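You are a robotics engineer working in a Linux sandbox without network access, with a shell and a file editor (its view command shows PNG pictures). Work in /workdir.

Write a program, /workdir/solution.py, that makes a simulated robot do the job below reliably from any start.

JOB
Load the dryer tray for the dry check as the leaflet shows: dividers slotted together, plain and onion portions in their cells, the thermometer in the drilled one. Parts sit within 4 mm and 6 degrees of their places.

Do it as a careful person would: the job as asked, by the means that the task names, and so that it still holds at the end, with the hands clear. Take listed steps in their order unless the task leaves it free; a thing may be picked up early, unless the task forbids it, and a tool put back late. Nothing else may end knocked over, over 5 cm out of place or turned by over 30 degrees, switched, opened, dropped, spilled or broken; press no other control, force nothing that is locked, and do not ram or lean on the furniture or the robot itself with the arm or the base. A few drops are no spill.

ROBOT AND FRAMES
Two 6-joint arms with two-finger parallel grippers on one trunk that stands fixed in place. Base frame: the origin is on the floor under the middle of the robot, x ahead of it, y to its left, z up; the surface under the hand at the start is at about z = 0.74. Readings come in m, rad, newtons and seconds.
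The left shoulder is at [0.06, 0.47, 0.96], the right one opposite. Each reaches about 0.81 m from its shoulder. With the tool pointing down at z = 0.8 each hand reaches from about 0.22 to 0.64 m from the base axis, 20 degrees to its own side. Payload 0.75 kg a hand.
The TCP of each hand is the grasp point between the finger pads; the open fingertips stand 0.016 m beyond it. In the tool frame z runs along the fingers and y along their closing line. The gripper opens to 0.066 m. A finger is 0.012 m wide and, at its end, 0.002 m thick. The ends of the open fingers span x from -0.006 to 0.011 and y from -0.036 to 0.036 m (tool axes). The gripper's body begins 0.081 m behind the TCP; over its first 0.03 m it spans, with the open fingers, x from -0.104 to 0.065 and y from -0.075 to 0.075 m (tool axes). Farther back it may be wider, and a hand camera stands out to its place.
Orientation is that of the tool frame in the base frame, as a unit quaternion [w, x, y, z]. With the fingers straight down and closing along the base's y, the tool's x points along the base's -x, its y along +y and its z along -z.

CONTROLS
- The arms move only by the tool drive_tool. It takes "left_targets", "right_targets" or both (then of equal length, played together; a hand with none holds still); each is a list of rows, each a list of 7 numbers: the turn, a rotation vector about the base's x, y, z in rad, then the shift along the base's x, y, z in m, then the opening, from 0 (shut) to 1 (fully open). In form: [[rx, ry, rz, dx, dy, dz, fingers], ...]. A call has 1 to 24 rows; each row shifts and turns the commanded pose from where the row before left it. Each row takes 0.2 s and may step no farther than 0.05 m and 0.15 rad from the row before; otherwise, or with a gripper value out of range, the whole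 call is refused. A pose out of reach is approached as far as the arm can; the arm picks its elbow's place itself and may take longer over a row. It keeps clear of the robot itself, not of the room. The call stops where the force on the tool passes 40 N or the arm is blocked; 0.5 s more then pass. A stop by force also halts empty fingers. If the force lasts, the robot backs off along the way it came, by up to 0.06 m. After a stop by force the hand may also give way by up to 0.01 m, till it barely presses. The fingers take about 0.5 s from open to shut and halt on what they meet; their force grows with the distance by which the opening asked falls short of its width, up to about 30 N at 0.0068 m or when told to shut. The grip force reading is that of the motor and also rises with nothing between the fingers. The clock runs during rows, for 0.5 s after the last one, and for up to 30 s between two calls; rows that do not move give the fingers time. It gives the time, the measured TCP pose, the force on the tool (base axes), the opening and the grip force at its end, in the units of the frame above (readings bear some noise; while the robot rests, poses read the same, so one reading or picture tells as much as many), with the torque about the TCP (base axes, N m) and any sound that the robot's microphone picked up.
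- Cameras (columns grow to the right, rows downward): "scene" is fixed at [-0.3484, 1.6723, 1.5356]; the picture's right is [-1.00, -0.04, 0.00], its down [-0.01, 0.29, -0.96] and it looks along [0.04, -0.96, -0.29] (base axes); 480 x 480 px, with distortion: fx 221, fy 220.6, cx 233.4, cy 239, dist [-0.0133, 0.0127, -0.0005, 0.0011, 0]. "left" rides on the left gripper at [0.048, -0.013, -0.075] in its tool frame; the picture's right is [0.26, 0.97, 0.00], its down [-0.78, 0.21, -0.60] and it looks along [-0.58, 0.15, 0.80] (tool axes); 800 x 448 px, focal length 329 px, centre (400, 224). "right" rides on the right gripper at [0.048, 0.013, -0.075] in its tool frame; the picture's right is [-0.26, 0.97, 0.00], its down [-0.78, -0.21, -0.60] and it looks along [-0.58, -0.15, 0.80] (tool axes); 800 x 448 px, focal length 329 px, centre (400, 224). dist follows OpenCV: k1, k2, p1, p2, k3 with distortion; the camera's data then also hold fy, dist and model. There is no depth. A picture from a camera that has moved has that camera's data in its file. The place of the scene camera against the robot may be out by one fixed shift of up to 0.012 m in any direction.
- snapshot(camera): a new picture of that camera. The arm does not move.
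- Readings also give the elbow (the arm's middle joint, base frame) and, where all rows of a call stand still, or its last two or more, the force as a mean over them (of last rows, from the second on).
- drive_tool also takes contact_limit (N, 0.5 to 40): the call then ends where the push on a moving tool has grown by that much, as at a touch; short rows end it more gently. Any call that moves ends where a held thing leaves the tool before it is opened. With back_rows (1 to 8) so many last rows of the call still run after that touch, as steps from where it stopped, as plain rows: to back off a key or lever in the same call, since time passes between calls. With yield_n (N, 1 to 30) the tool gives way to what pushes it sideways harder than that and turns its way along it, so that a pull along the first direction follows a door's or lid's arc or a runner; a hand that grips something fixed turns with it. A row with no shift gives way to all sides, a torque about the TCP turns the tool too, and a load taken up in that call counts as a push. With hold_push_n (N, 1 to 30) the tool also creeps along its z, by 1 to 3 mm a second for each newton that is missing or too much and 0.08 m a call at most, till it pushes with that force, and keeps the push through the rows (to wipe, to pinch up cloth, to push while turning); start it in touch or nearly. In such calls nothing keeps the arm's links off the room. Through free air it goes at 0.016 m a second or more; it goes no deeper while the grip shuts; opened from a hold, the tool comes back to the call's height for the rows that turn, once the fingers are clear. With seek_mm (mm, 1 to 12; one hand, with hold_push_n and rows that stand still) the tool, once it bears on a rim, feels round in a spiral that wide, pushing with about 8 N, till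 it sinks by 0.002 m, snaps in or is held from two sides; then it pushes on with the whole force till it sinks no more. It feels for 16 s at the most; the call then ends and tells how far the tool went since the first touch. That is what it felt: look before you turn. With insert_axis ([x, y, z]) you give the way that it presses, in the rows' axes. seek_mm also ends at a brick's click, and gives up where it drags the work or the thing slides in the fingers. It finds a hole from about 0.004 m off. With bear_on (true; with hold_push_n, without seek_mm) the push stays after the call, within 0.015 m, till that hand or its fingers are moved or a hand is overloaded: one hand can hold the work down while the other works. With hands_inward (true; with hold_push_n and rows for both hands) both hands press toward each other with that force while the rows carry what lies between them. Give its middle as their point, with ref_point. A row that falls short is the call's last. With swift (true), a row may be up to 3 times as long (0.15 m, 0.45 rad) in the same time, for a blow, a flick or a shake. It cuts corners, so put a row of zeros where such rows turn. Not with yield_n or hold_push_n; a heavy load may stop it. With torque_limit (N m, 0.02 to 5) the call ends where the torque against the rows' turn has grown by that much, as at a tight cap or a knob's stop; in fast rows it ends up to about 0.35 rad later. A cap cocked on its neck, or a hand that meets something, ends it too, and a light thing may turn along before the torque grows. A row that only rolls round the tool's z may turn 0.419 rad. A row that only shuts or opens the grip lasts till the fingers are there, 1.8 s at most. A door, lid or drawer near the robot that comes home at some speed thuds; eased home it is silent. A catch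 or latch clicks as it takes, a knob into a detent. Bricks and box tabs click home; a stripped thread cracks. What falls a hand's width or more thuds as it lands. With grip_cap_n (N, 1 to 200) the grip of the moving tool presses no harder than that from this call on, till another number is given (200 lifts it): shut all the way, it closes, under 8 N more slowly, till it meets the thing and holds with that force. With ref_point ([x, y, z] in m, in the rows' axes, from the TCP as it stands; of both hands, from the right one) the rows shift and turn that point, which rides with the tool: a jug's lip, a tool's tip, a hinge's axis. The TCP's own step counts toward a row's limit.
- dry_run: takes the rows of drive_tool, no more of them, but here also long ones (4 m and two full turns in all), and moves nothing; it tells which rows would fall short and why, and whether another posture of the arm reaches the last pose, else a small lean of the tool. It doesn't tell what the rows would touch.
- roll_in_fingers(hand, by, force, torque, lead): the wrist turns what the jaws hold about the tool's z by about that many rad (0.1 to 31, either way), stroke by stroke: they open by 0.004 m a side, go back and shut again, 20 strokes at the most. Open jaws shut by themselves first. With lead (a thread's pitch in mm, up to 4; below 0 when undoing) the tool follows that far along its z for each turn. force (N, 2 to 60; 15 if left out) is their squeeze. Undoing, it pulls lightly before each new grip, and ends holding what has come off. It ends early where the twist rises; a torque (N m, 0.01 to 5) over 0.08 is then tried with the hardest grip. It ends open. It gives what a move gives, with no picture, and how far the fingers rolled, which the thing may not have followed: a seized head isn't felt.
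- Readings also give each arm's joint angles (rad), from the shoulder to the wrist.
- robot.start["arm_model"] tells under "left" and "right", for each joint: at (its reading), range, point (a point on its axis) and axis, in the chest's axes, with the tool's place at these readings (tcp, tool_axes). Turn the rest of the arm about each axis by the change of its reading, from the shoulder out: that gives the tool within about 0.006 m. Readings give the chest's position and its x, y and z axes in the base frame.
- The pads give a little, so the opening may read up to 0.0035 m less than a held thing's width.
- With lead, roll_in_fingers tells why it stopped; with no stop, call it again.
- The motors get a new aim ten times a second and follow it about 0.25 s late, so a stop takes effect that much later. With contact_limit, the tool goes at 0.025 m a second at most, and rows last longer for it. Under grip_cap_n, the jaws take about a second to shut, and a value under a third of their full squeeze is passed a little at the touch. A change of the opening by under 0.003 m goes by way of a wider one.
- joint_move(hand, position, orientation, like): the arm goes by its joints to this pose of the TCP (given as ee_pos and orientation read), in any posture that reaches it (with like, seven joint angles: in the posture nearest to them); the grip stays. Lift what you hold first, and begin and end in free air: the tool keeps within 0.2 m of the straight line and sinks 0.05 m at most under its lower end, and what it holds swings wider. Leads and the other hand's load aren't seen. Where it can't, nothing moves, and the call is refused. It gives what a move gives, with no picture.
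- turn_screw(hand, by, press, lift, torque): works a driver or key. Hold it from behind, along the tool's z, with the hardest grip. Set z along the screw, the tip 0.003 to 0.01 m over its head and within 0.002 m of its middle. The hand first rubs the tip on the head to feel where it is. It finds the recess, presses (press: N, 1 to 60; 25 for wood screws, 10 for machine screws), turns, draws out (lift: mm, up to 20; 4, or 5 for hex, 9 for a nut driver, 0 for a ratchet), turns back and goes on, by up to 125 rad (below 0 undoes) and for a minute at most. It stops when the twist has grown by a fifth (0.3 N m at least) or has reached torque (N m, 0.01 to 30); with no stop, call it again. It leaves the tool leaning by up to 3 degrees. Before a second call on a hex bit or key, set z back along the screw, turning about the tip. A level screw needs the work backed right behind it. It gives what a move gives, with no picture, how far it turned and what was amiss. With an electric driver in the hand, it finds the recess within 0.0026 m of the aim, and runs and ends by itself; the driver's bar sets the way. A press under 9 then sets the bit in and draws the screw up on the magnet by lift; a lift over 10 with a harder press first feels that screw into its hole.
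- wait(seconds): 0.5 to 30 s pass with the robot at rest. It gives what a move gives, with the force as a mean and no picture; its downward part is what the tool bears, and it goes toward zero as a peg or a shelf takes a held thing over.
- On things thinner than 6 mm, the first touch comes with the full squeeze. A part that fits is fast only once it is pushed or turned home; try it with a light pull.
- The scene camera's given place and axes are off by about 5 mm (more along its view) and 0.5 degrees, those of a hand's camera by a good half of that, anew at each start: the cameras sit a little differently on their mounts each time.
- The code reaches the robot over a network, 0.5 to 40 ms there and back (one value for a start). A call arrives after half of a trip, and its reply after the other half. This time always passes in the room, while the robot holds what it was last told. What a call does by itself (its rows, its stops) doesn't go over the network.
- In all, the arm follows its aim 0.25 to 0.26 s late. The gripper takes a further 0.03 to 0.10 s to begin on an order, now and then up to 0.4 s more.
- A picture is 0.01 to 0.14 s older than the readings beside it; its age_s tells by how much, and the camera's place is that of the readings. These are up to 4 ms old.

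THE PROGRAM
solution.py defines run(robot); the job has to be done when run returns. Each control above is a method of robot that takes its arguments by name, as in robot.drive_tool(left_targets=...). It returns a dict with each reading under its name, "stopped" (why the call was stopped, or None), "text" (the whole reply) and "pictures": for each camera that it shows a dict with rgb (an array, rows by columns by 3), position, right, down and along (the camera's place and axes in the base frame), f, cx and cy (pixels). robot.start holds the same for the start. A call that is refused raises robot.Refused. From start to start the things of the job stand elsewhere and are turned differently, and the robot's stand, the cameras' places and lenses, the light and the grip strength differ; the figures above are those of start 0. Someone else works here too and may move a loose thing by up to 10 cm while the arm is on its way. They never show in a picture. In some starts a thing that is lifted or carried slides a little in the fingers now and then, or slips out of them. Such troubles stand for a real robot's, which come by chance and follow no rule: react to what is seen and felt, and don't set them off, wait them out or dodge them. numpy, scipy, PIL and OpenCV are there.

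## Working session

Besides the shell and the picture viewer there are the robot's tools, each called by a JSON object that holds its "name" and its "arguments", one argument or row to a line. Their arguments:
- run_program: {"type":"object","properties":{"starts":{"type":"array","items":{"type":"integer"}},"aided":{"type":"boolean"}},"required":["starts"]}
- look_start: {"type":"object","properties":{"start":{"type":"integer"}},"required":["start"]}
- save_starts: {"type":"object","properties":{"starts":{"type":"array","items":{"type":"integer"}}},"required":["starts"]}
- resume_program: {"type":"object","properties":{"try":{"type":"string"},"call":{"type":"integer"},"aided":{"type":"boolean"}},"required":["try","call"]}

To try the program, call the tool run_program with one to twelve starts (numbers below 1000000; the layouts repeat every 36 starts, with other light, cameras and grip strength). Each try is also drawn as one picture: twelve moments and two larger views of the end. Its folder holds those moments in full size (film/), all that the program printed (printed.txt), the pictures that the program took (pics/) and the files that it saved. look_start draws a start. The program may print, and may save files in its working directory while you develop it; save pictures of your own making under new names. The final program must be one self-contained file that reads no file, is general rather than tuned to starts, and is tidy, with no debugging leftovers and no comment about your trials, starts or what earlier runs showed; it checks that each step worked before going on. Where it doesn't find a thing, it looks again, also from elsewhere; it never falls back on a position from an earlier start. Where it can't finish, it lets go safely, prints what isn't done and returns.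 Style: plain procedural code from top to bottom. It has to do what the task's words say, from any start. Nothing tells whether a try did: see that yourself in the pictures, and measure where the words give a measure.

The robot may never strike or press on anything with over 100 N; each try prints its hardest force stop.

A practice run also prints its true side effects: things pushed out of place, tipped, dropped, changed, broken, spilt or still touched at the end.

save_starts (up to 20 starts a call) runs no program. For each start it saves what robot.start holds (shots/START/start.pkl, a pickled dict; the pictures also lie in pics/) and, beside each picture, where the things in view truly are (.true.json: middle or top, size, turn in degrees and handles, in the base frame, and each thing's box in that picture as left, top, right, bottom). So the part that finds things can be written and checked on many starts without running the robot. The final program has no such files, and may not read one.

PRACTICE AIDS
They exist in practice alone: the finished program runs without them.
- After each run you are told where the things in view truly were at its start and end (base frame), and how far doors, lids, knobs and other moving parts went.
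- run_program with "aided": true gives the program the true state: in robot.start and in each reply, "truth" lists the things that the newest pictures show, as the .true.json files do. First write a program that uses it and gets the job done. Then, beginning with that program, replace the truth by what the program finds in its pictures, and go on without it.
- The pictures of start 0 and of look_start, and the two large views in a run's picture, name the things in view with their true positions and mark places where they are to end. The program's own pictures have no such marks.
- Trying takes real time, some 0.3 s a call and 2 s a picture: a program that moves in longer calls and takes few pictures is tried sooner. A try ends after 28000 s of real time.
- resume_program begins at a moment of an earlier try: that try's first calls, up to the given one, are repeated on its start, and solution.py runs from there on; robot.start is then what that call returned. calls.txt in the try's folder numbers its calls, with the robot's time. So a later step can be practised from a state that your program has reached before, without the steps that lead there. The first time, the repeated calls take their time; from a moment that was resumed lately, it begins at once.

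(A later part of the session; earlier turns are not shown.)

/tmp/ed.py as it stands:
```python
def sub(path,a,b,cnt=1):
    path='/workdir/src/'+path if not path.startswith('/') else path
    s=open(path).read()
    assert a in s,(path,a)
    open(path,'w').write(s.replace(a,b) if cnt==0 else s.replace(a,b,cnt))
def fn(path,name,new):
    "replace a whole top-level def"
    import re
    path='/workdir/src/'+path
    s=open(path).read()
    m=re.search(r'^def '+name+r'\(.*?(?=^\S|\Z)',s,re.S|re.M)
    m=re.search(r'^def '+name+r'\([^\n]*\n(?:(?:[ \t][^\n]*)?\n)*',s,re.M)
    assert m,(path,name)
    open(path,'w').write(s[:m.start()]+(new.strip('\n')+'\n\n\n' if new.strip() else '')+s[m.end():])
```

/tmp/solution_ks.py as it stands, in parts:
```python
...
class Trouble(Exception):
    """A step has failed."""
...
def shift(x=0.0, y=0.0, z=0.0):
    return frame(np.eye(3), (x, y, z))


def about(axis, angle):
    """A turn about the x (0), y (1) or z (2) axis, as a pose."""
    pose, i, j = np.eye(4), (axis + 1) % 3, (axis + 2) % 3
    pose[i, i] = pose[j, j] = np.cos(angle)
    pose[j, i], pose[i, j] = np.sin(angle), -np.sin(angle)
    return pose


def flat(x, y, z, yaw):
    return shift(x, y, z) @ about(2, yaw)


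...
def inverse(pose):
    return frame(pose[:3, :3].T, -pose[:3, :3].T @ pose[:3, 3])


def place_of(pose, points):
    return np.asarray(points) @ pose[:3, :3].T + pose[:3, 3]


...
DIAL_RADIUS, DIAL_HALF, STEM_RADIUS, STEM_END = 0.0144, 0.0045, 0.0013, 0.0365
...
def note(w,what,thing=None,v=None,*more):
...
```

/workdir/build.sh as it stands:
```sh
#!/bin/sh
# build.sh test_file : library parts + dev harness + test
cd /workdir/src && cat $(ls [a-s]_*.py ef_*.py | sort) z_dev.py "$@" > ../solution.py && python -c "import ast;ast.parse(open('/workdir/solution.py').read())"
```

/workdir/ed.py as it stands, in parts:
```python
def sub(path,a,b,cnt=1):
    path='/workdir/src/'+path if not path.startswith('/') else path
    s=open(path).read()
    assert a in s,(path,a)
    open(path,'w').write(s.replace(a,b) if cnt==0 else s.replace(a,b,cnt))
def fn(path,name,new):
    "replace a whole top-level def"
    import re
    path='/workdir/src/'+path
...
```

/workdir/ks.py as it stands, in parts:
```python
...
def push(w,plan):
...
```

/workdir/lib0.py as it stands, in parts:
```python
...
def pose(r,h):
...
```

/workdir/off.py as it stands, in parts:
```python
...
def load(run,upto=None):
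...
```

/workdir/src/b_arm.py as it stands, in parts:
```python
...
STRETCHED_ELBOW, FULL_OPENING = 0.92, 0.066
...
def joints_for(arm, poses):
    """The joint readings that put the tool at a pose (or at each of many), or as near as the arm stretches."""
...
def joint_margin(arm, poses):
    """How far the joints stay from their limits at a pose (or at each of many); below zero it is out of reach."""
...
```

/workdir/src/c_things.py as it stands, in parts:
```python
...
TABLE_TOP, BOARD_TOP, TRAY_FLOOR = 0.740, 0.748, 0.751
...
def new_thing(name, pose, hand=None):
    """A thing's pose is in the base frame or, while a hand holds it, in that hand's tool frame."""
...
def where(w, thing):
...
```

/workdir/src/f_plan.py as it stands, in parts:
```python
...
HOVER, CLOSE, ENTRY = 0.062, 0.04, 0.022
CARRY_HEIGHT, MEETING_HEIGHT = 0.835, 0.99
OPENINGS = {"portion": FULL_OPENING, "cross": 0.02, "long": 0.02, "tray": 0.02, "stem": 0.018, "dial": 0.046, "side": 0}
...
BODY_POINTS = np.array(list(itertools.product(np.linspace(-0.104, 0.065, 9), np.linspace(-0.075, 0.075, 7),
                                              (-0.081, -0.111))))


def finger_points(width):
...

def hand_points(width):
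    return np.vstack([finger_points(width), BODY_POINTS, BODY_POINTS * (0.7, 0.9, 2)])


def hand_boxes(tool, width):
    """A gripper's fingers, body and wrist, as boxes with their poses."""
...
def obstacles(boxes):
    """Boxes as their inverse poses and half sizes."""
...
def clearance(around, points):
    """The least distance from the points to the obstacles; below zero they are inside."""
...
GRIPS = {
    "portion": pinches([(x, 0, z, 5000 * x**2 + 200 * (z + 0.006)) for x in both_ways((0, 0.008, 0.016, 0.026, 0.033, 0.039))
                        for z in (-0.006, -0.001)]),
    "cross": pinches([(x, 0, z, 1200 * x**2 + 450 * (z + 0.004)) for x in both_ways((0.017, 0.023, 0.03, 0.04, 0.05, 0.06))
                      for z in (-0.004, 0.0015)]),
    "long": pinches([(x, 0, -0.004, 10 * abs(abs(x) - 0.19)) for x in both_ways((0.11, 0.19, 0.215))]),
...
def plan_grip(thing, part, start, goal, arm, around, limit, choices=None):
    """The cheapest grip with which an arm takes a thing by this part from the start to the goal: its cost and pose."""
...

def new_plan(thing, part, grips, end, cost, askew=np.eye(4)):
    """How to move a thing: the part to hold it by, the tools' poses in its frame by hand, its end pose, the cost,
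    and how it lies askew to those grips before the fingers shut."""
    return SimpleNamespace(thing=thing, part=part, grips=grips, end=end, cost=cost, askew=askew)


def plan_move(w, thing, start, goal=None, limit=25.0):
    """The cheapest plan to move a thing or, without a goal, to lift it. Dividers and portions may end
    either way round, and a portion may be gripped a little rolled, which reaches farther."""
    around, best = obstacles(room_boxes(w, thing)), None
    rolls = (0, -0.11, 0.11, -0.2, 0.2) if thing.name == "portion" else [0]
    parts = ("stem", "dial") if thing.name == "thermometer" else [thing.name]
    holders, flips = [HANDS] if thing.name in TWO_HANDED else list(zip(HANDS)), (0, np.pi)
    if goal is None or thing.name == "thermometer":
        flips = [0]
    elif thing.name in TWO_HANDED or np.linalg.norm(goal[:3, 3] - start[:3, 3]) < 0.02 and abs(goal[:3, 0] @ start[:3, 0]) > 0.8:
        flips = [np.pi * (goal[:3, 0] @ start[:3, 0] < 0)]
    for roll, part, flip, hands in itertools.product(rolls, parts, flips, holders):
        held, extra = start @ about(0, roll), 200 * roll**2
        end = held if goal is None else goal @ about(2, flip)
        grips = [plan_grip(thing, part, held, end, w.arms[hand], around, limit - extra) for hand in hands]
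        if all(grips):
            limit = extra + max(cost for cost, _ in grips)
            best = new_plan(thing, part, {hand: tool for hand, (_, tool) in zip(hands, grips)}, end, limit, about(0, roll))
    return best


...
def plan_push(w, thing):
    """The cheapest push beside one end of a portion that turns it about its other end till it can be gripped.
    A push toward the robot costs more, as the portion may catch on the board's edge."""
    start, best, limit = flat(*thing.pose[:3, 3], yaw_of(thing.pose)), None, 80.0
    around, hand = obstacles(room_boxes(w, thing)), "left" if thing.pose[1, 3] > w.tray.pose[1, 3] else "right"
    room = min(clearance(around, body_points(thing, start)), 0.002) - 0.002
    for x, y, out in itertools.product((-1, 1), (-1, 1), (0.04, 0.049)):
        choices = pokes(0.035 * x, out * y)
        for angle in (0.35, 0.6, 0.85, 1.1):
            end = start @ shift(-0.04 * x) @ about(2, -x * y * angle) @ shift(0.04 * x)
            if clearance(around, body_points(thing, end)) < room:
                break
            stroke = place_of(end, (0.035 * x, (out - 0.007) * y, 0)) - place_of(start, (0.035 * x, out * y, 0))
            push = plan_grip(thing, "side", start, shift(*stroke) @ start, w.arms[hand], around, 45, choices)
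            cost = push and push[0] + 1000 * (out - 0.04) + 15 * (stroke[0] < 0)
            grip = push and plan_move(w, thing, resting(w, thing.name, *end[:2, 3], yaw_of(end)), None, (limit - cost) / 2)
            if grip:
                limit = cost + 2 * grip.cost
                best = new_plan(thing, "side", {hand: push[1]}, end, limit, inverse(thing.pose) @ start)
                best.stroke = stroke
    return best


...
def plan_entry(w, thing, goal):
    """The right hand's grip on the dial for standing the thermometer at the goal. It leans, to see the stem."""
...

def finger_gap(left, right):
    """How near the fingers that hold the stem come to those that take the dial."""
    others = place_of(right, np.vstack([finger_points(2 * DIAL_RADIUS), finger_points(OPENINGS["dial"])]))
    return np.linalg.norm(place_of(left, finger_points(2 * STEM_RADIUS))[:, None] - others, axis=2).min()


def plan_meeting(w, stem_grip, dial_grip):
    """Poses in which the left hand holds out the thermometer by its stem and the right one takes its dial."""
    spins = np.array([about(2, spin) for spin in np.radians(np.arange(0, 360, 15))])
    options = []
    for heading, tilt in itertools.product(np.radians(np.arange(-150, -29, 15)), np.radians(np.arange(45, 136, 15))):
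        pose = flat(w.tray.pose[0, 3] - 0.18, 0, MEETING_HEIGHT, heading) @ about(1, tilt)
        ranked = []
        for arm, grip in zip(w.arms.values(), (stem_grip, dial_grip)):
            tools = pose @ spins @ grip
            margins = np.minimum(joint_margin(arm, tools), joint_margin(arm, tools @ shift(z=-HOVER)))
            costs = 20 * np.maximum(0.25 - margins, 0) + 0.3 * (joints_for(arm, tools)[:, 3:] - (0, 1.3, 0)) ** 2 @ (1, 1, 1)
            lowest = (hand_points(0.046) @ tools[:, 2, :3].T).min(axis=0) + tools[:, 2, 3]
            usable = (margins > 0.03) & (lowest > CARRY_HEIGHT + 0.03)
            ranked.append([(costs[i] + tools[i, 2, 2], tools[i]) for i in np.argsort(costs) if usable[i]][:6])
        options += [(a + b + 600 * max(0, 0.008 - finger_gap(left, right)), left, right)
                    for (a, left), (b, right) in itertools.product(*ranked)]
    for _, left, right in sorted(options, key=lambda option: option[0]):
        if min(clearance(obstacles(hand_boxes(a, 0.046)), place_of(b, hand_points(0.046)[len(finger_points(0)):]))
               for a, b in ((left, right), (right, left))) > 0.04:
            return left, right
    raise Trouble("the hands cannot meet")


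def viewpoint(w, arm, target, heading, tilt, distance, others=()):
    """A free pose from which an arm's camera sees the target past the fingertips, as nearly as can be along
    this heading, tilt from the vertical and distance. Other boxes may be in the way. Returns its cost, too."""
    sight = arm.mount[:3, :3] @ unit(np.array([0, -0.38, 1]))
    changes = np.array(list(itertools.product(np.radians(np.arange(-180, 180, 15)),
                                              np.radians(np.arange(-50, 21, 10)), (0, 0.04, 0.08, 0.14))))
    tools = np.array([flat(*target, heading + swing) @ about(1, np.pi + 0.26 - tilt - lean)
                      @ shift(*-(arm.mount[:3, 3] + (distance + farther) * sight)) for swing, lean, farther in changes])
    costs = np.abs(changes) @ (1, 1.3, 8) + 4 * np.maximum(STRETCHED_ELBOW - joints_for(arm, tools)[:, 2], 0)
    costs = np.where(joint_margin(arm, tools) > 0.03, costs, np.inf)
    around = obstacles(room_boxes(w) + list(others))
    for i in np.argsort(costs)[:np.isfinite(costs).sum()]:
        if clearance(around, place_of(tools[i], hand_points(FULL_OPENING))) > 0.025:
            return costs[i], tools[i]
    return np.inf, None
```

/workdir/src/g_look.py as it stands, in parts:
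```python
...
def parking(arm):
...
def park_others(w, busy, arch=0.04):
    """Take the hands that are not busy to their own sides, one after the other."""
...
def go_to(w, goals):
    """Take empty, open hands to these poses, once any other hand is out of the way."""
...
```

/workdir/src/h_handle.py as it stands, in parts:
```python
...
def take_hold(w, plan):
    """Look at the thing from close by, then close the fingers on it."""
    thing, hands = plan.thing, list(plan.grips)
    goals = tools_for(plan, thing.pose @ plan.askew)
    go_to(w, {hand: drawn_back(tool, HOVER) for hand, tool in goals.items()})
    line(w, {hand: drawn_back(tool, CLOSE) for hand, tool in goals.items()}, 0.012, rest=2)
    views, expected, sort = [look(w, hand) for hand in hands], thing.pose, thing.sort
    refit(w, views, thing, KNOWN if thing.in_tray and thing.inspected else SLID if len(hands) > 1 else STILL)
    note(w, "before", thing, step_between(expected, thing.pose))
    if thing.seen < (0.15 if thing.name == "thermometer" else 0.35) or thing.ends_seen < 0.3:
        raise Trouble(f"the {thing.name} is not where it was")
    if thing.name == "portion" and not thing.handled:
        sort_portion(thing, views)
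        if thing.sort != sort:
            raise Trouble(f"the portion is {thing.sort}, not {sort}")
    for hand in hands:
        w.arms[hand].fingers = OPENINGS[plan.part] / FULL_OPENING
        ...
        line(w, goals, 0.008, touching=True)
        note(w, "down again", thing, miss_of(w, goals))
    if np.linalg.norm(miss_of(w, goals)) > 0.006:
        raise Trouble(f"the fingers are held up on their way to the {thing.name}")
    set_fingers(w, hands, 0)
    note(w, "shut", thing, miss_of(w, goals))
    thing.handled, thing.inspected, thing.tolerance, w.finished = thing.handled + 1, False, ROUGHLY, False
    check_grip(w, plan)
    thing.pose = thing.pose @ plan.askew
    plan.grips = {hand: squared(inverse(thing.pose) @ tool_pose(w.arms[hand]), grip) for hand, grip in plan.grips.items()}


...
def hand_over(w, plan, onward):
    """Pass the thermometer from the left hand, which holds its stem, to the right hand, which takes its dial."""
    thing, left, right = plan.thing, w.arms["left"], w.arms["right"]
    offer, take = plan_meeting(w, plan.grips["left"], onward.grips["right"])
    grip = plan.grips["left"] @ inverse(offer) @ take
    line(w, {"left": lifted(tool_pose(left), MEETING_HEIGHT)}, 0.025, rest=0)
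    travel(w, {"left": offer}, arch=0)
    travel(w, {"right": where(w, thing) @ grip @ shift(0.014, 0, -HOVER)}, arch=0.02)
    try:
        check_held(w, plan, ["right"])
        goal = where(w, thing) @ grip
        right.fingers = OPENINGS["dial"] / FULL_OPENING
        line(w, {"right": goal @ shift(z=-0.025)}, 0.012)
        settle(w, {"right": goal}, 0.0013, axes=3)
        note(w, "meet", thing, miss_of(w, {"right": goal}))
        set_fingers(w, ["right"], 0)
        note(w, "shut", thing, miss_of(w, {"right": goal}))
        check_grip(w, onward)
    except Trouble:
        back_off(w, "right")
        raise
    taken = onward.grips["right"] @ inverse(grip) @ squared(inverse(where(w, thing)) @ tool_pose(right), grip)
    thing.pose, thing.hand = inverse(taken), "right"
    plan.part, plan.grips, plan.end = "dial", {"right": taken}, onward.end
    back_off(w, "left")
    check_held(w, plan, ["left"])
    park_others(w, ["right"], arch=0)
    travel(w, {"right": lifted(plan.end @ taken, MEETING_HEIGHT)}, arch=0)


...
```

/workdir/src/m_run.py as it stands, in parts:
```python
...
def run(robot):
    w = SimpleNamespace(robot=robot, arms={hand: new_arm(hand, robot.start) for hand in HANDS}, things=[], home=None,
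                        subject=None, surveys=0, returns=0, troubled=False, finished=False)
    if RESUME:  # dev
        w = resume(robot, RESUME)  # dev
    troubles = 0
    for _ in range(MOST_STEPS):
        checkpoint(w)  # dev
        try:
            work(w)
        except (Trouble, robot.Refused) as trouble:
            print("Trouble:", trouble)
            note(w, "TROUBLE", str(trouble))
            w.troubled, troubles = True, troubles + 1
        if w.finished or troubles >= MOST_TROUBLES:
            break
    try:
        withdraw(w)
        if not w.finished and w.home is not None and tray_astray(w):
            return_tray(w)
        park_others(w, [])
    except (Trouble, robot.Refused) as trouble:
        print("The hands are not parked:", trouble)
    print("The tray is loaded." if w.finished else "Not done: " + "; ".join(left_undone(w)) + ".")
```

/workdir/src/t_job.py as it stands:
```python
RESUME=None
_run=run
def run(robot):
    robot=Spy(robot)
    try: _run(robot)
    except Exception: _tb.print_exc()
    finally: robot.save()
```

```bash
cd /workdir && PYTHONPATH=. python - <<'E'
from ed import *
fn('f_plan.py','new_plan','''
def new_plan(thing, part, grips, end, cost):
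    """How to move a thing: the part to hold it by, the tools' poses in its frame by hand, its end pose and the cost."""
    return SimpleNamespace(thing=thing, part=part, grips=grips, end=end, cost=cost)
''')
sub('f_plan.py','''        held, extra = start @ about(0, roll), 200 * roll**2
        end = held if goal is None else goal @ about(2, flip)
        grips = [plan_grip(thing, part, held, end, w.arms[hand], around, limit - extra) for hand in hands]
        if all(grips):
            limit = extra + max(cost for cost, _ in grips)
            best = new_plan(thing, part, {hand: tool for hand, (_, tool) in zip(hands, grips)}, end, limit, about(0, roll))
''','''        choices = about(0, roll) @ GRIPS[part][0], GRIPS[part][1] + 200 * roll**2
        end = start if goal is None else goal @ about(2, flip)
        grips = [plan_grip(thing, part, start, end, w.arms[hand], around, limit, choices) for hand in hands]
        if all(grips):
            limit = max(cost for cost, _ in grips)
            best = new_plan(thing, part, {hand: tool for hand, (_, tool) in zip(hands, grips)}, end, limit)
''')
sub('f_plan.py','{hand: push[1]}, end, limit, inverse(thing.pose) @ start)','{hand: inverse(thing.pose) @ start @ push[1]}, end, limit)')
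sub('h_handle.py','thing.pose @ plan.askew)','thing.pose)',0)
sub('h_handle.py','    thing.pose = thing.pose @ plan.askew\n','')
fn('f_plan.py','finger_gap','''
def meeting_cost(left, right):
    """A cost for the hand that holds the stem and the one that takes the dial coming too near to each other."""
    others = place_of(right, np.vstack([finger_points(2 * DIAL_RADIUS), finger_points(OPENINGS["dial"])]))
    fingers = np.linalg.norm(place_of(left, finger_points(2 * STEM_RADIUS))[:, None] - others, axis=2).min()
    bodies = min(clearance(obstacles(hand_boxes(a, OPENINGS["dial"])), place_of(b, HAND_POINTS))
                 for a, b in ((left, right), (right, left)))
    return 600 * max(0, 0.008 - fingers) + 500 * max(0, 0.045 - bodies) if bodies > 0.02 else np.inf


def posture_costs(arm, tools):
    """Costs for holding these poses in the air: for joints near their limits, a twisted wrist or a low hand."""
    margins = np.minimum(joint_margin(arm, tools), joint_margin(arm, tools @ shift(z=-HOVER)))
    twist = ((joints_for(arm, tools)[:, 3:] - (0, 1.3, 0)) ** 2).sum(axis=1)
    lowest = (HAND_POINTS @ tools[:, 2, :3].T).min(axis=0) + tools[:, 2, 3]
    costs = 20 * np.maximum(0.25 - margins, 0) + 0.3 * twist + tools[:, 2, 2]
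    return np.where((margins > 0.03) & (lowest > TABLE_TOP + 0.11), costs, np.inf)
''')
fn('f_plan.py','plan_meeting','''
def plan_meeting(w, stem_grip, dial_grip):
    """Poses in which the left hand holds out the thermometer by its stem and the right one takes its dial."""
    spins = np.array([about(2, spin) for spin in np.radians(np.arange(0, 360, 15))])
    nearness = [meeting_cost(stem_grip, spin @ dial_grip) for spin in spins]
    nearness, limit, best = np.array([np.roll(nearness, i) for i in range(len(spins))]), np.inf, None
    for heading, tilt in itertools.product(np.radians(np.arange(-150, -29, 15)), np.radians(np.arange(45, 136, 15))):
        poses = flat(w.tray.pose[0, 3] - 0.18, 0, MEETING_HEIGHT, heading) @ about(1, tilt) @ spins
        costs = (nearness + posture_costs(w.arms["left"], poses @ stem_grip)[:, None]
                 + posture_costs(w.arms["right"], poses @ dial_grip))
        if costs.min() < limit:
            left, right = np.unravel_index(costs.argmin(), costs.shape)
            limit, best = costs.min(), (poses[left] @ stem_grip, poses[right] @ dial_grip)
    if best is None:
        raise Trouble("the hands cannot meet")
    note(w, "meeting", limit, meeting_cost(*best))
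    return best
''')
fn('f_plan.py','hand_points','')
sub('f_plan.py','''(-0.081, -0.111))))
''','''(-0.081, -0.111))))
HAND_POINTS = np.vstack([BODY_POINTS, BODY_POINTS * (0.7, 0.9, 2)])
''')
sub('f_plan.py','hand_points(FULL_OPENING))','np.vstack([finger_points(FULL_OPENING), HAND_POINTS]))')
E
grep -n "askew\|hand_points" src/[a-s]_*.py; ./build.sh t_job.py; export OMP_NUM_THREADS=1 OPENBLAS_NUM_THREADS=1; cat > pm.py <<'E'
from off import *
w=pickle.load(open('runs/031_start54/cp_613.pkl','rb'))
th=S.new_thing('thermometer',np.eye(4))
for tx in (.529,.579,.629):
  w.tray.pose[0,3]=tx
  goal=S.shift(tx-.047,-.15,.796);en=S.plan_entry(w,th,goal)
  out=[]
  for z,d in((-.027,.007),(-.022,.004),(-.018,.003)):
    for ang in range(-100,101,20):
        g=S.flat(0,0,z,0)@S.about(1,np.radians(ang))@S.shift(z=d-S.FINGERTIP)
        t0=time.time()
        try:
            l,r=S.plan_meeting(w,g,en.grips['right']);c=S.meeting_cost(l,r)
            out.append('%d:%.1f/%.1f'%(ang,c,S.posture_costs(w.arms['left'],l[None])[0]+S.posture_costs(w.arms['right'],r[None])[0]))
        except S.Trouble: out.append('%d:X'%ang)
    print(tx,z,*out,'%.2fs'%(time.time()-t0));out=[]
E
python pm.py
cat > fin.py <<'E'
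# true errors at the last inspection
import glob,sys,numpy as np
for f in sorted(sum([glob.glob(f'runs/{a}*/notes.txt') for a in sys.argv[1:]],[])):
    L=open(f).read().split('\n');i=[k for k,l in enumerate(L) if ' inspect tray-home' in l]
    if not i: continue
    est=[];tr=[]
    for l in L[i[-1]+1:]:
        if not l.startswith('   '): break
        p=l.split();est.append((np.linalg.norm(np.array(p[4:6],float)),p[0]))
        if 'true' in p: tr.append((np.linalg.norm(np.array(p[-3:-1],float)),p[0]))
    print(f.split('/')[1],'inspections',len(i),'n',len(est),'est worst',*['%.1f %s'%x for x in sorted(est)[::-1][:2]],'| true worst',*['%.1f %s'%x for x in sorted(tr)[::-1][:3]],'| slides',sum(' slid ' in l and 'tray' not in l and 'slid to' not in l for l in L),'|',L[i[-1]].split('home')[1])
E
python fin.py 031 029
```

```text
0.529 -0.027 -100:0.0/1.3 -80:0.0/0.7 -60:0.0/0.3 -40:0.0/0.6 -20:0.0/1.1 0:0.0/1.2 20:0.0/0.5 40:0.0/-0.1 60:0.0/-0.2 80:0.0/-0.1 100:1.5/0.5 0.19s
0.529 -0.022 -100:1.2/1.3 -80:0.3/1.4 -60:0.0/0.3 -40:0.0/0.6 -20:0.0/1.1 0:0.0/1.2 20:0.0/0.5 40:0.0/-0.1 60:0.0/-0.2 80:0.3/0.6 100:3.6/0.5 0.24s
0.529 -0.018 -100:2.5/1.3 -80:0.3/1.7 -60:0.0/0.4 -40:0.0/0.7 -20:0.0/1.1 0:0.0/1.2 20:0.0/0.5 40:0.0/-0.1 60:1.4/-0.2 80:0.0/1.4 100:6.6/0.5 0.19s
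0.579 -0.027 -100:0.0/1.3 -80:0.0/0.6 -60:0.0/0.4 -40:0.0/0.8 -20:0.0/1.4 0:0.0/1.6 20:0.0/0.5 40:0.0/-0.1 60:0.0/-0.2 80:0.0/-0.2 100:1.5/0.5 0.16s
0.579 -0.022 -100:1.2/1.4 -80:0.3/1.4 -60:0.0/0.5 -40:0.0/0.8 -20:0.0/1.4 0:0.0/1.6 20:0.0/0.5 40:0.0/-0.1 60:0.0/-0.2 80:0.3/0.5 100:3.6/0.5 0.20s
0.579 -0.018 -100:2.5/1.4 -80:0.3/1.7 -60:0.0/0.5 -40:0.0/0.9 -20:0.0/1.4 0:0.1/1.7 20:0.0/0.5 40:0.0/-0.1 60:1.4/-0.2 80:0.0/1.2 100:6.6/0.5 0.19s
0.629 -0.027 -100:0.0/1.4 -80:0.0/0.5 -60:0.0/0.6 -40:0.0/1.1 -20:0.0/1.3 0:0.0/1.4 20:0.0/0.6 40:0.0/-0.1 60:0.0/-0.2 80:0.0/-0.3 100:1.5/0.4 0.20s
0.629 -0.022 -100:1.2/1.5 -80:0.0/1.7 -60:0.0/0.9 -40:0.0/1.1 -20:0.0/1.4 0:0.0/1.4 20:0.0/0.6 40:0.0/-0.1 60:0.0/-0.2 80:0.3/0.4 100:3.6/0.4 0.22s
0.629 -0.018 -100:2.5/1.5 -80:0.3/1.7 -60:0.0/0.9 -40:0.0/1.1 -20:0.0/1.4 0:0.1/1.4 20:0.0/0.6 40:0.0/-0.0 60:1.4/-0.2 80:0.0/1.1 100:6.6/0.4 0.23s
029_start14 inspections 7 n 15 est worst 2.7 plain 2.6 onion | true worst 3.0 plain 2.4 cross 2.2 onion | slides 6 |  -185.5 0.1 0.0 0.0 -0.0 0.5 0.70
029_start30 inspections 6 n 15 est worst 2.7 onion 2.7 cross | true worst 2.3 onion 2.2 onion 2.0 drilled | slides 2 |  1.4 0.7 0.4 0.0 0.0 0.1 0.60
029_start39 inspections 4 n 15 est worst 2.3 onion 2.3 plain | true worst 2.8 onion 2.2 cross 2.0 plain | slides 1 |  0.4 0.3 0.0 0.0 0.0 0.2 0.63
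029_start42 inspections 11 n 15 est worst 2.4 cross 2.2 onion | true worst 2.7 cross 2.1 plain 1.9 cross | slides 11 |  -182.8 -0.4 -0.1 0.0 -0.0 -1.1 0.69
029_start43 inspections 6 n 15 est worst 2.5 cross 2.2 cross | true worst 2.2 plain 2.1 onion 2.0 cross | slides 4 |  -0.1 1.0 0.1 -0.0 0.0 -0.0 0.61
029_start47 inspections 6 n 15 est worst 2.0 onion 1.6 onion | true worst 1.8 onion 1.4 onion 1.3 onion | slides 3 |  0.0 0.6 0.1 -0.0 0.0 0.2 0.61
029_start51 inspections 1 n 5 est worst 2.8 cross 1.8 long | true worst 1.7 cross 1.0 long 0.8 cross | slides 0 |  -59.9 0.2 0.1 0.0 -0.0 0.1 0.82
029_start63 inspections 3 n 15 est worst 3.0 onion 2.6 cross | true worst 2.6 onion 2.2 onion 2.2 cross | slides 0 |  0.4 0.8 0.2 -0.0 0.0 0.1 0.59
031_start14 inspections 6 n 15 est worst 3.2 cross 2.5 onion | true worst 2.8 onion 2.2 plain 2.1 cross | slides 2 |  0.5 1.1 0.5 -0.0 -0.0 -0.1 0.64
031_start42 inspections 7 n 15 est worst 2.7 cross 2.6 cross | true worst 2.7 onion 2.3 onion 2.0 cross | slides 5 |  1.1 0.5 0.1 0.0 0.0 0.1 0.62
031_start51 inspections 4 n 15 est worst 3.2 cross 3.0 onion | true worst 3.3 onion 2.4 plain 2.2 plain | slides 1 |  0.2 1.2 0.1 0.0 0.0 0.3 0.63
031_start54 inspections 6 n 15 est worst 3.4 cross 3.1 onion | true worst 2.3 onion 2.2 long 2.2 plain | slides 2 |  1.6 0.4 0.3 -0.0 -0.0 0.2 0.62
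031_start55 inspections 5 n 15 est worst 2.7 onion 2.5 onion | true worst 2.9 plain 2.4 onion 2.2 onion | slides 3 |  -0.3 0.0 0.1 0.0 0.0 0.2 0.59
031_start57 inspections 3 n 15 est worst 2.7 onion 2.3 long | true worst 2.0 cross 2.0 cross 2.0 long | slides 0 |  -0.1 0.3 0.1 -0.0 -0.0 -0.1 0.61
```

```bash
cd /workdir && python st1.py 028 029 031; python - <<'E'
import glob,re,numpy as np,collections
np.set_printoptions(precision=1,suppress=True,linewidth=200)
# chain of errors for portions: held est-true, lower miss, placed step, by hand
rows=collections.defaultdict(list)
for f in glob.glob('/workdir/runs/02[89]*/notes.txt')+glob.glob('/workdir/runs/031*/notes.txt'):
    hand=None;held=None;low=None
    for l in open(f):
        p=l.split()
        if '== plan' in l: hand=p[4];lean=p[5];yaw=p[7] if len(p)>7 else '';held=low=None
        if len(p)>3 and p[1]=='held' and p[2]=='portion' and 'est-true' in p: i=p.index('est-true');held=np.array(p[i+1:i+4],float)
        if len(p)>3 and p[1]=='lower' and 'portion' in p: low=np.array(p[-3:],float)
        if len(p)>3 and p[1]=='placed' and p[2]=='portion' and held is not None and low is not None and 'true' in p and hand in('left','right'):
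            i=p.index('true');t=np.array(p[i+1:i+3],float);g=np.array([round(t[0]/98.4)*98.4,np.sign(t[1])*46.8]);i=p.index('est-true')
            if np.abs(t-g).max()<6:
                y=float(yaw[3:]);st=np.array(p[3:5],float)
                rows[(hand,'y+' if y>0 else 'y-')].append(np.r_[t-g,held[:2],low[1],-low[0],-st[1],st[0],np.array(p[i+1:i+3],float)])
print('tray axes: true err | held est-true | -miss at lowering | placed est | placed est-true')
for k,v in rows.items(): print(k,len(v),np.mean(v,0),'\n    sd',np.std(v,0))
E
```

```text
('cross', -147.6, 0.0) 47 est-true [0.1 0.2] [0.6 0.8]  first: est/true mean [0.6 0.9 0.1 0.6] sd [1.4 1.3 1.3 1.6]
('cross', -49.2, 0.0) 45 est-true [0.2 0. ] [0.6 0.6]  first: est/true mean [ 0.2  1.2 -0.3  1. ] sd [1.2 1.  1.2 1.3]
('cross', 49.2, 0.0) 48 est-true [ 0.1 -0.2] [0.9 1. ]  first: est/true mean [ 0.5 -0.1  0.2  1. ] sd [1.  1.6 1.5 0.8]
('cross', 147.6, 0.0) 36 est-true [-0.1 -0.1] [0.5 1. ]  first: est/true mean [0.2 0.9 0.4 1.6] sd [1.  1.5 1.4 0.9]
('long', 0.0, 0.0) 88 est-true [0.  0.3] [0.5 0.5]  first: est/true mean [-0.1  1.3 -0.1  1.2] sd [1.4 1.2 1.4 1.1]
('p', -196.8, -46.8) 46 est-true [-0.   0.4] [0.5 1. ]  first: est/true mean [0.1 1.1 0.1 0.8] sd [0.6 1.4 0.8 1.7]
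('p', -196.8, 46.8) 50 est-true [0.2 0.4] [0.5 1.1]  first: est/true mean [ 0.1  0.2  0.  -0.2] sd [0.6 0.9 0.7 1.5]
('p', -98.4, -46.8) 43 est-true [-0.1  0.1] [0.5 0.7]  first: est/true mean [-0.7  0.5 -0.3  0.5] sd [0.9 1.  0.7 0.9]
('p', -98.4, 46.8) 46 est-true [ 0.1 -0. ] [0.5 0.7]  first: est/true mean [-0.4  0.2 -0.6  0.2] sd [0.8 1.1 0.8 1.3]
('p', 0.0, -46.8) 48 est-true [-0.1  0.1] [0.9 0.5]  first: est/true mean [-0.9  0.3 -0.4  0.3] sd [1.3 0.9 1.  0.9]
('p', 0.0, 46.8) 52 est-true [0.  0.1] [0.7 0.5]  first: est/true mean [-0.3  0.2 -0.3  0.2] sd [1.5 1.1 1.6 0.9]
('p', 98.4, -46.8) 41 est-true [-0.3 -0.1] [1.2 0.6]  first: est/true mean [-1.1 -0.1 -0.4  0.2] sd [1.6 0.7 0.9 1. ]
('p', 98.4, 46.8) 54 est-true [-0.4 -0. ] [1.  0.5]  first: est/true mean [-1.2  0.7 -0.9  0.9] sd [2.  1.1 1.5 1.4]
('p', 196.8, -46.8) 43 est-true [ 0.2 -0.4] [0.8 1.1]  first: est/true mean [-0.2  0.1 -0.4  0.5] sd [1.4 1.  1.7 1.6]
('p', 196.8, 46.8) 49 est-true [-0. -0.] [0.5 1. ]  first: est/true mean [-0.7  0.6 -0.9  0.8] sd [0.9 1.2 1.  1.5]
tray axes: true err | held est-true | -miss at lowering | placed est | placed est-true
('left', 'y-') 49 [-0.1 -0.1  0.  -0.1 -0.1 -0.  -0.  -0.2  0.1 -0.1] 
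    sd [0.8 1.2 0.6 1.  0.6 0.7 0.7 0.7 0.6 0.9]
('right', 'y+') 80 [-0.7  0.5  0.7 -0.6  0.1 -0.  -0.5  0.1  0.2 -0.4] 
    sd [1.3 1.1 1.  1.  0.6 0.7 1.4 0.7 1.4 0.9]
('left', 'y+') 26 [-0.2  0.1  0.4 -0.2  0.1  0.1 -0.1  0.6  0.1  0.5] 
    sd [0.8 1.3 0.7 1.  0.6 0.6 0.8 0.8 0.6 0.9]
('right', 'y-') 6 [-0.   0.4 -0.6 -0.1 -0.3  0.4 -0.1  1.  -0.1  0.7] 
    sd [0.5 2.  0.6 1.2 0.6 0.6 0.5 1.4 0.6 1.1]
```

```bash
cd /workdir && python - <<'E'
import pickle,glob,numpy as np
for f in sorted(glob.glob('runs/031*/log.pkl')):
    L=pickle.load(open(f,'rb'));notes=open(f.replace('log.pkl','notes.txt')).read().split('\n')
    n=int([l for l in notes if ' inspect tray-home' in l][-1].split()[0])
    snaps=[i for i in range(n+1) if L[i][0]=='snapshot'][-20:]
    out=[]
    for k in range(10):
        T={(x['name'],tuple(x['centre'])) for i in snaps[2*k:2*k+2] for x in L[i][2].get('truth',[])}
        out.append('%d/%d/%d'%(sum('portion' in a for a,_ in T),sum('cross' in a for a,_ in T),sum('button' in a for a,_ in T)))
    print(f[5:17],*out,[len(L[i][2].get('truth',[])) for i in snaps[:6]])
E
```

```text
031_start14/ 10/4/0 10/3/1 10/3/0 10/4/0 10/4/0 10/4/0 10/4/0 10/4/0 10/4/0 10/4/0 [16, 16, 16, 16, 16, 16]
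031_start42/ 10/4/0 10/3/0 10/2/0 10/4/0 10/4/0 10/4/0 10/4/0 10/4/0 10/3/1 10/3/1 [16, 16, 16, 16, 16, 16]
031_start51/ 10/4/0 10/4/0 10/2/0 10/3/1 10/4/0 10/4/0 10/4/0 10/4/1 10/3/1 10/2/1 [16, 16, 16, 15, 16, 16]
031_start54/ 10/4/0 10/2/0 9/1/0 10/4/0 10/4/0 10/4/0 10/4/0 10/4/0 10/3/1 10/1/1 [16, 16, 15, 14, 16, 16]
031_start55/ 9/3/1 8/0/0 8/0/0 9/3/0 10/4/0 10/4/0 10/4/0 10/4/0 10/4/0 8/1/0 [16, 14, 11, 11, 16, 16]
031_start57/ 10/4/0 10/4/0 8/3/0 9/4/1 10/4/0 10/4/0 10/4/0 10/4/0 10/4/1 9/3/1 [16, 16, 16, 14, 16, 15]
```

```bash
cd /workdir && for d in runs/028* runs/029* runs/031*; do echo -n "$d: "; grep -h -E " held (portion|cross)" $d/notes.txt | awk '{ if (($4>4||$4<-4||$6>3||$6<-3||$8>4||$8<-4)) printf "[%s %s %s %s %s] ",$1,$3,$4,$6,$8}'; echo; done | cut -c1-260; python - <<'E'
import pickle,glob,collections
C=collections.Counter()
for f in sorted(glob.glob('/workdir/runs/02[89]*/log.pkl')+glob.glob('/workdir/runs/03*/log.pkl')):
    L=pickle.load(open(f,'rb'))
    for i,(n,kw,r) in enumerate(L):
        if n=='drive_tool':
            if r['stopped']: print(f[14:25],i,r['stopped'][:110])
            for l in r['text'].split('\n'):
                if 'heard' in l: C[f[14:25]]+=1
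print(C)
E
```

```text
runs/028_start14: 
runs/028_start30: [275 portion 0.9 3.5 3.1] 
runs/028_start37: 
runs/028_start53: [373 portion 3.0 4.0 2.8] [390 portion 1.9 3.6 3.8] 
runs/029_start14: [194 cross -1.6 -2.5 -5.5] [237 cross -2.5 3.3 1.3] [439 portion 1.9 7.3 4.0] [571 portion -1.4 -2.4 -10.5] [571 portion 2.3 3.2 11.5] [571 portion -12.9 -0.5 -0.6] [571 portion -13.8 -3.9 -11.6] [571 portion -7.6 4.3 12.9] [571 portion 12.0 
runs/029_start30: [315 portion 1.2 -1.7 -9.7] [315 portion 5.6 6.3 11.8] 
runs/029_start39: 
runs/029_start42: 
runs/029_start43: 
runs/029_start47: 
runs/029_start51: 
runs/029_start63: 
runs/031_start14: [334 portion 0.5 3.1 3.7] 
runs/031_start42: [597 portion -0.2 -0.8 -5.0] 
runs/031_start51: [863 portion 2.8 -3.3 -0.1] 
runs/031_start54: [473 portion 0.5 3.1 1.6] 
runs/031_start55: 
runs/031_start57: 
029_start14 215 stopped in row 1 (left hand): the force on the tool passed its limit at 40 N (the readings are from after the 
029_start42 728 stopped in row 13 (left hand): the arm was blocked; the commanded pose is now the measured one
029_start42 867 stopped in row 1 (left hand): the force on the tool passed its limit at 42 N (the readings are from after the 
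029_start42 883 stopped in row 5 (left hand): the force on the tool passed its limit at 40 N (the readings are from after the 
Counter({'029_start30': 1, '030_start55': 1, '030_start57': 1})
```

```bash
cd /workdir && PYTHONPATH=. python - <<'E'
from ed import *
sub('m_run.py','''        park_others(w, [])
''','''        park_others(w, [])
        go_to(w, {hand: shift(y=-0.28 * arm.side, z=0.04) @ parking(arm) for hand, arm in w.arms.items()})
''')
E
./build.sh t_job.py
```

```text
(no output)
```

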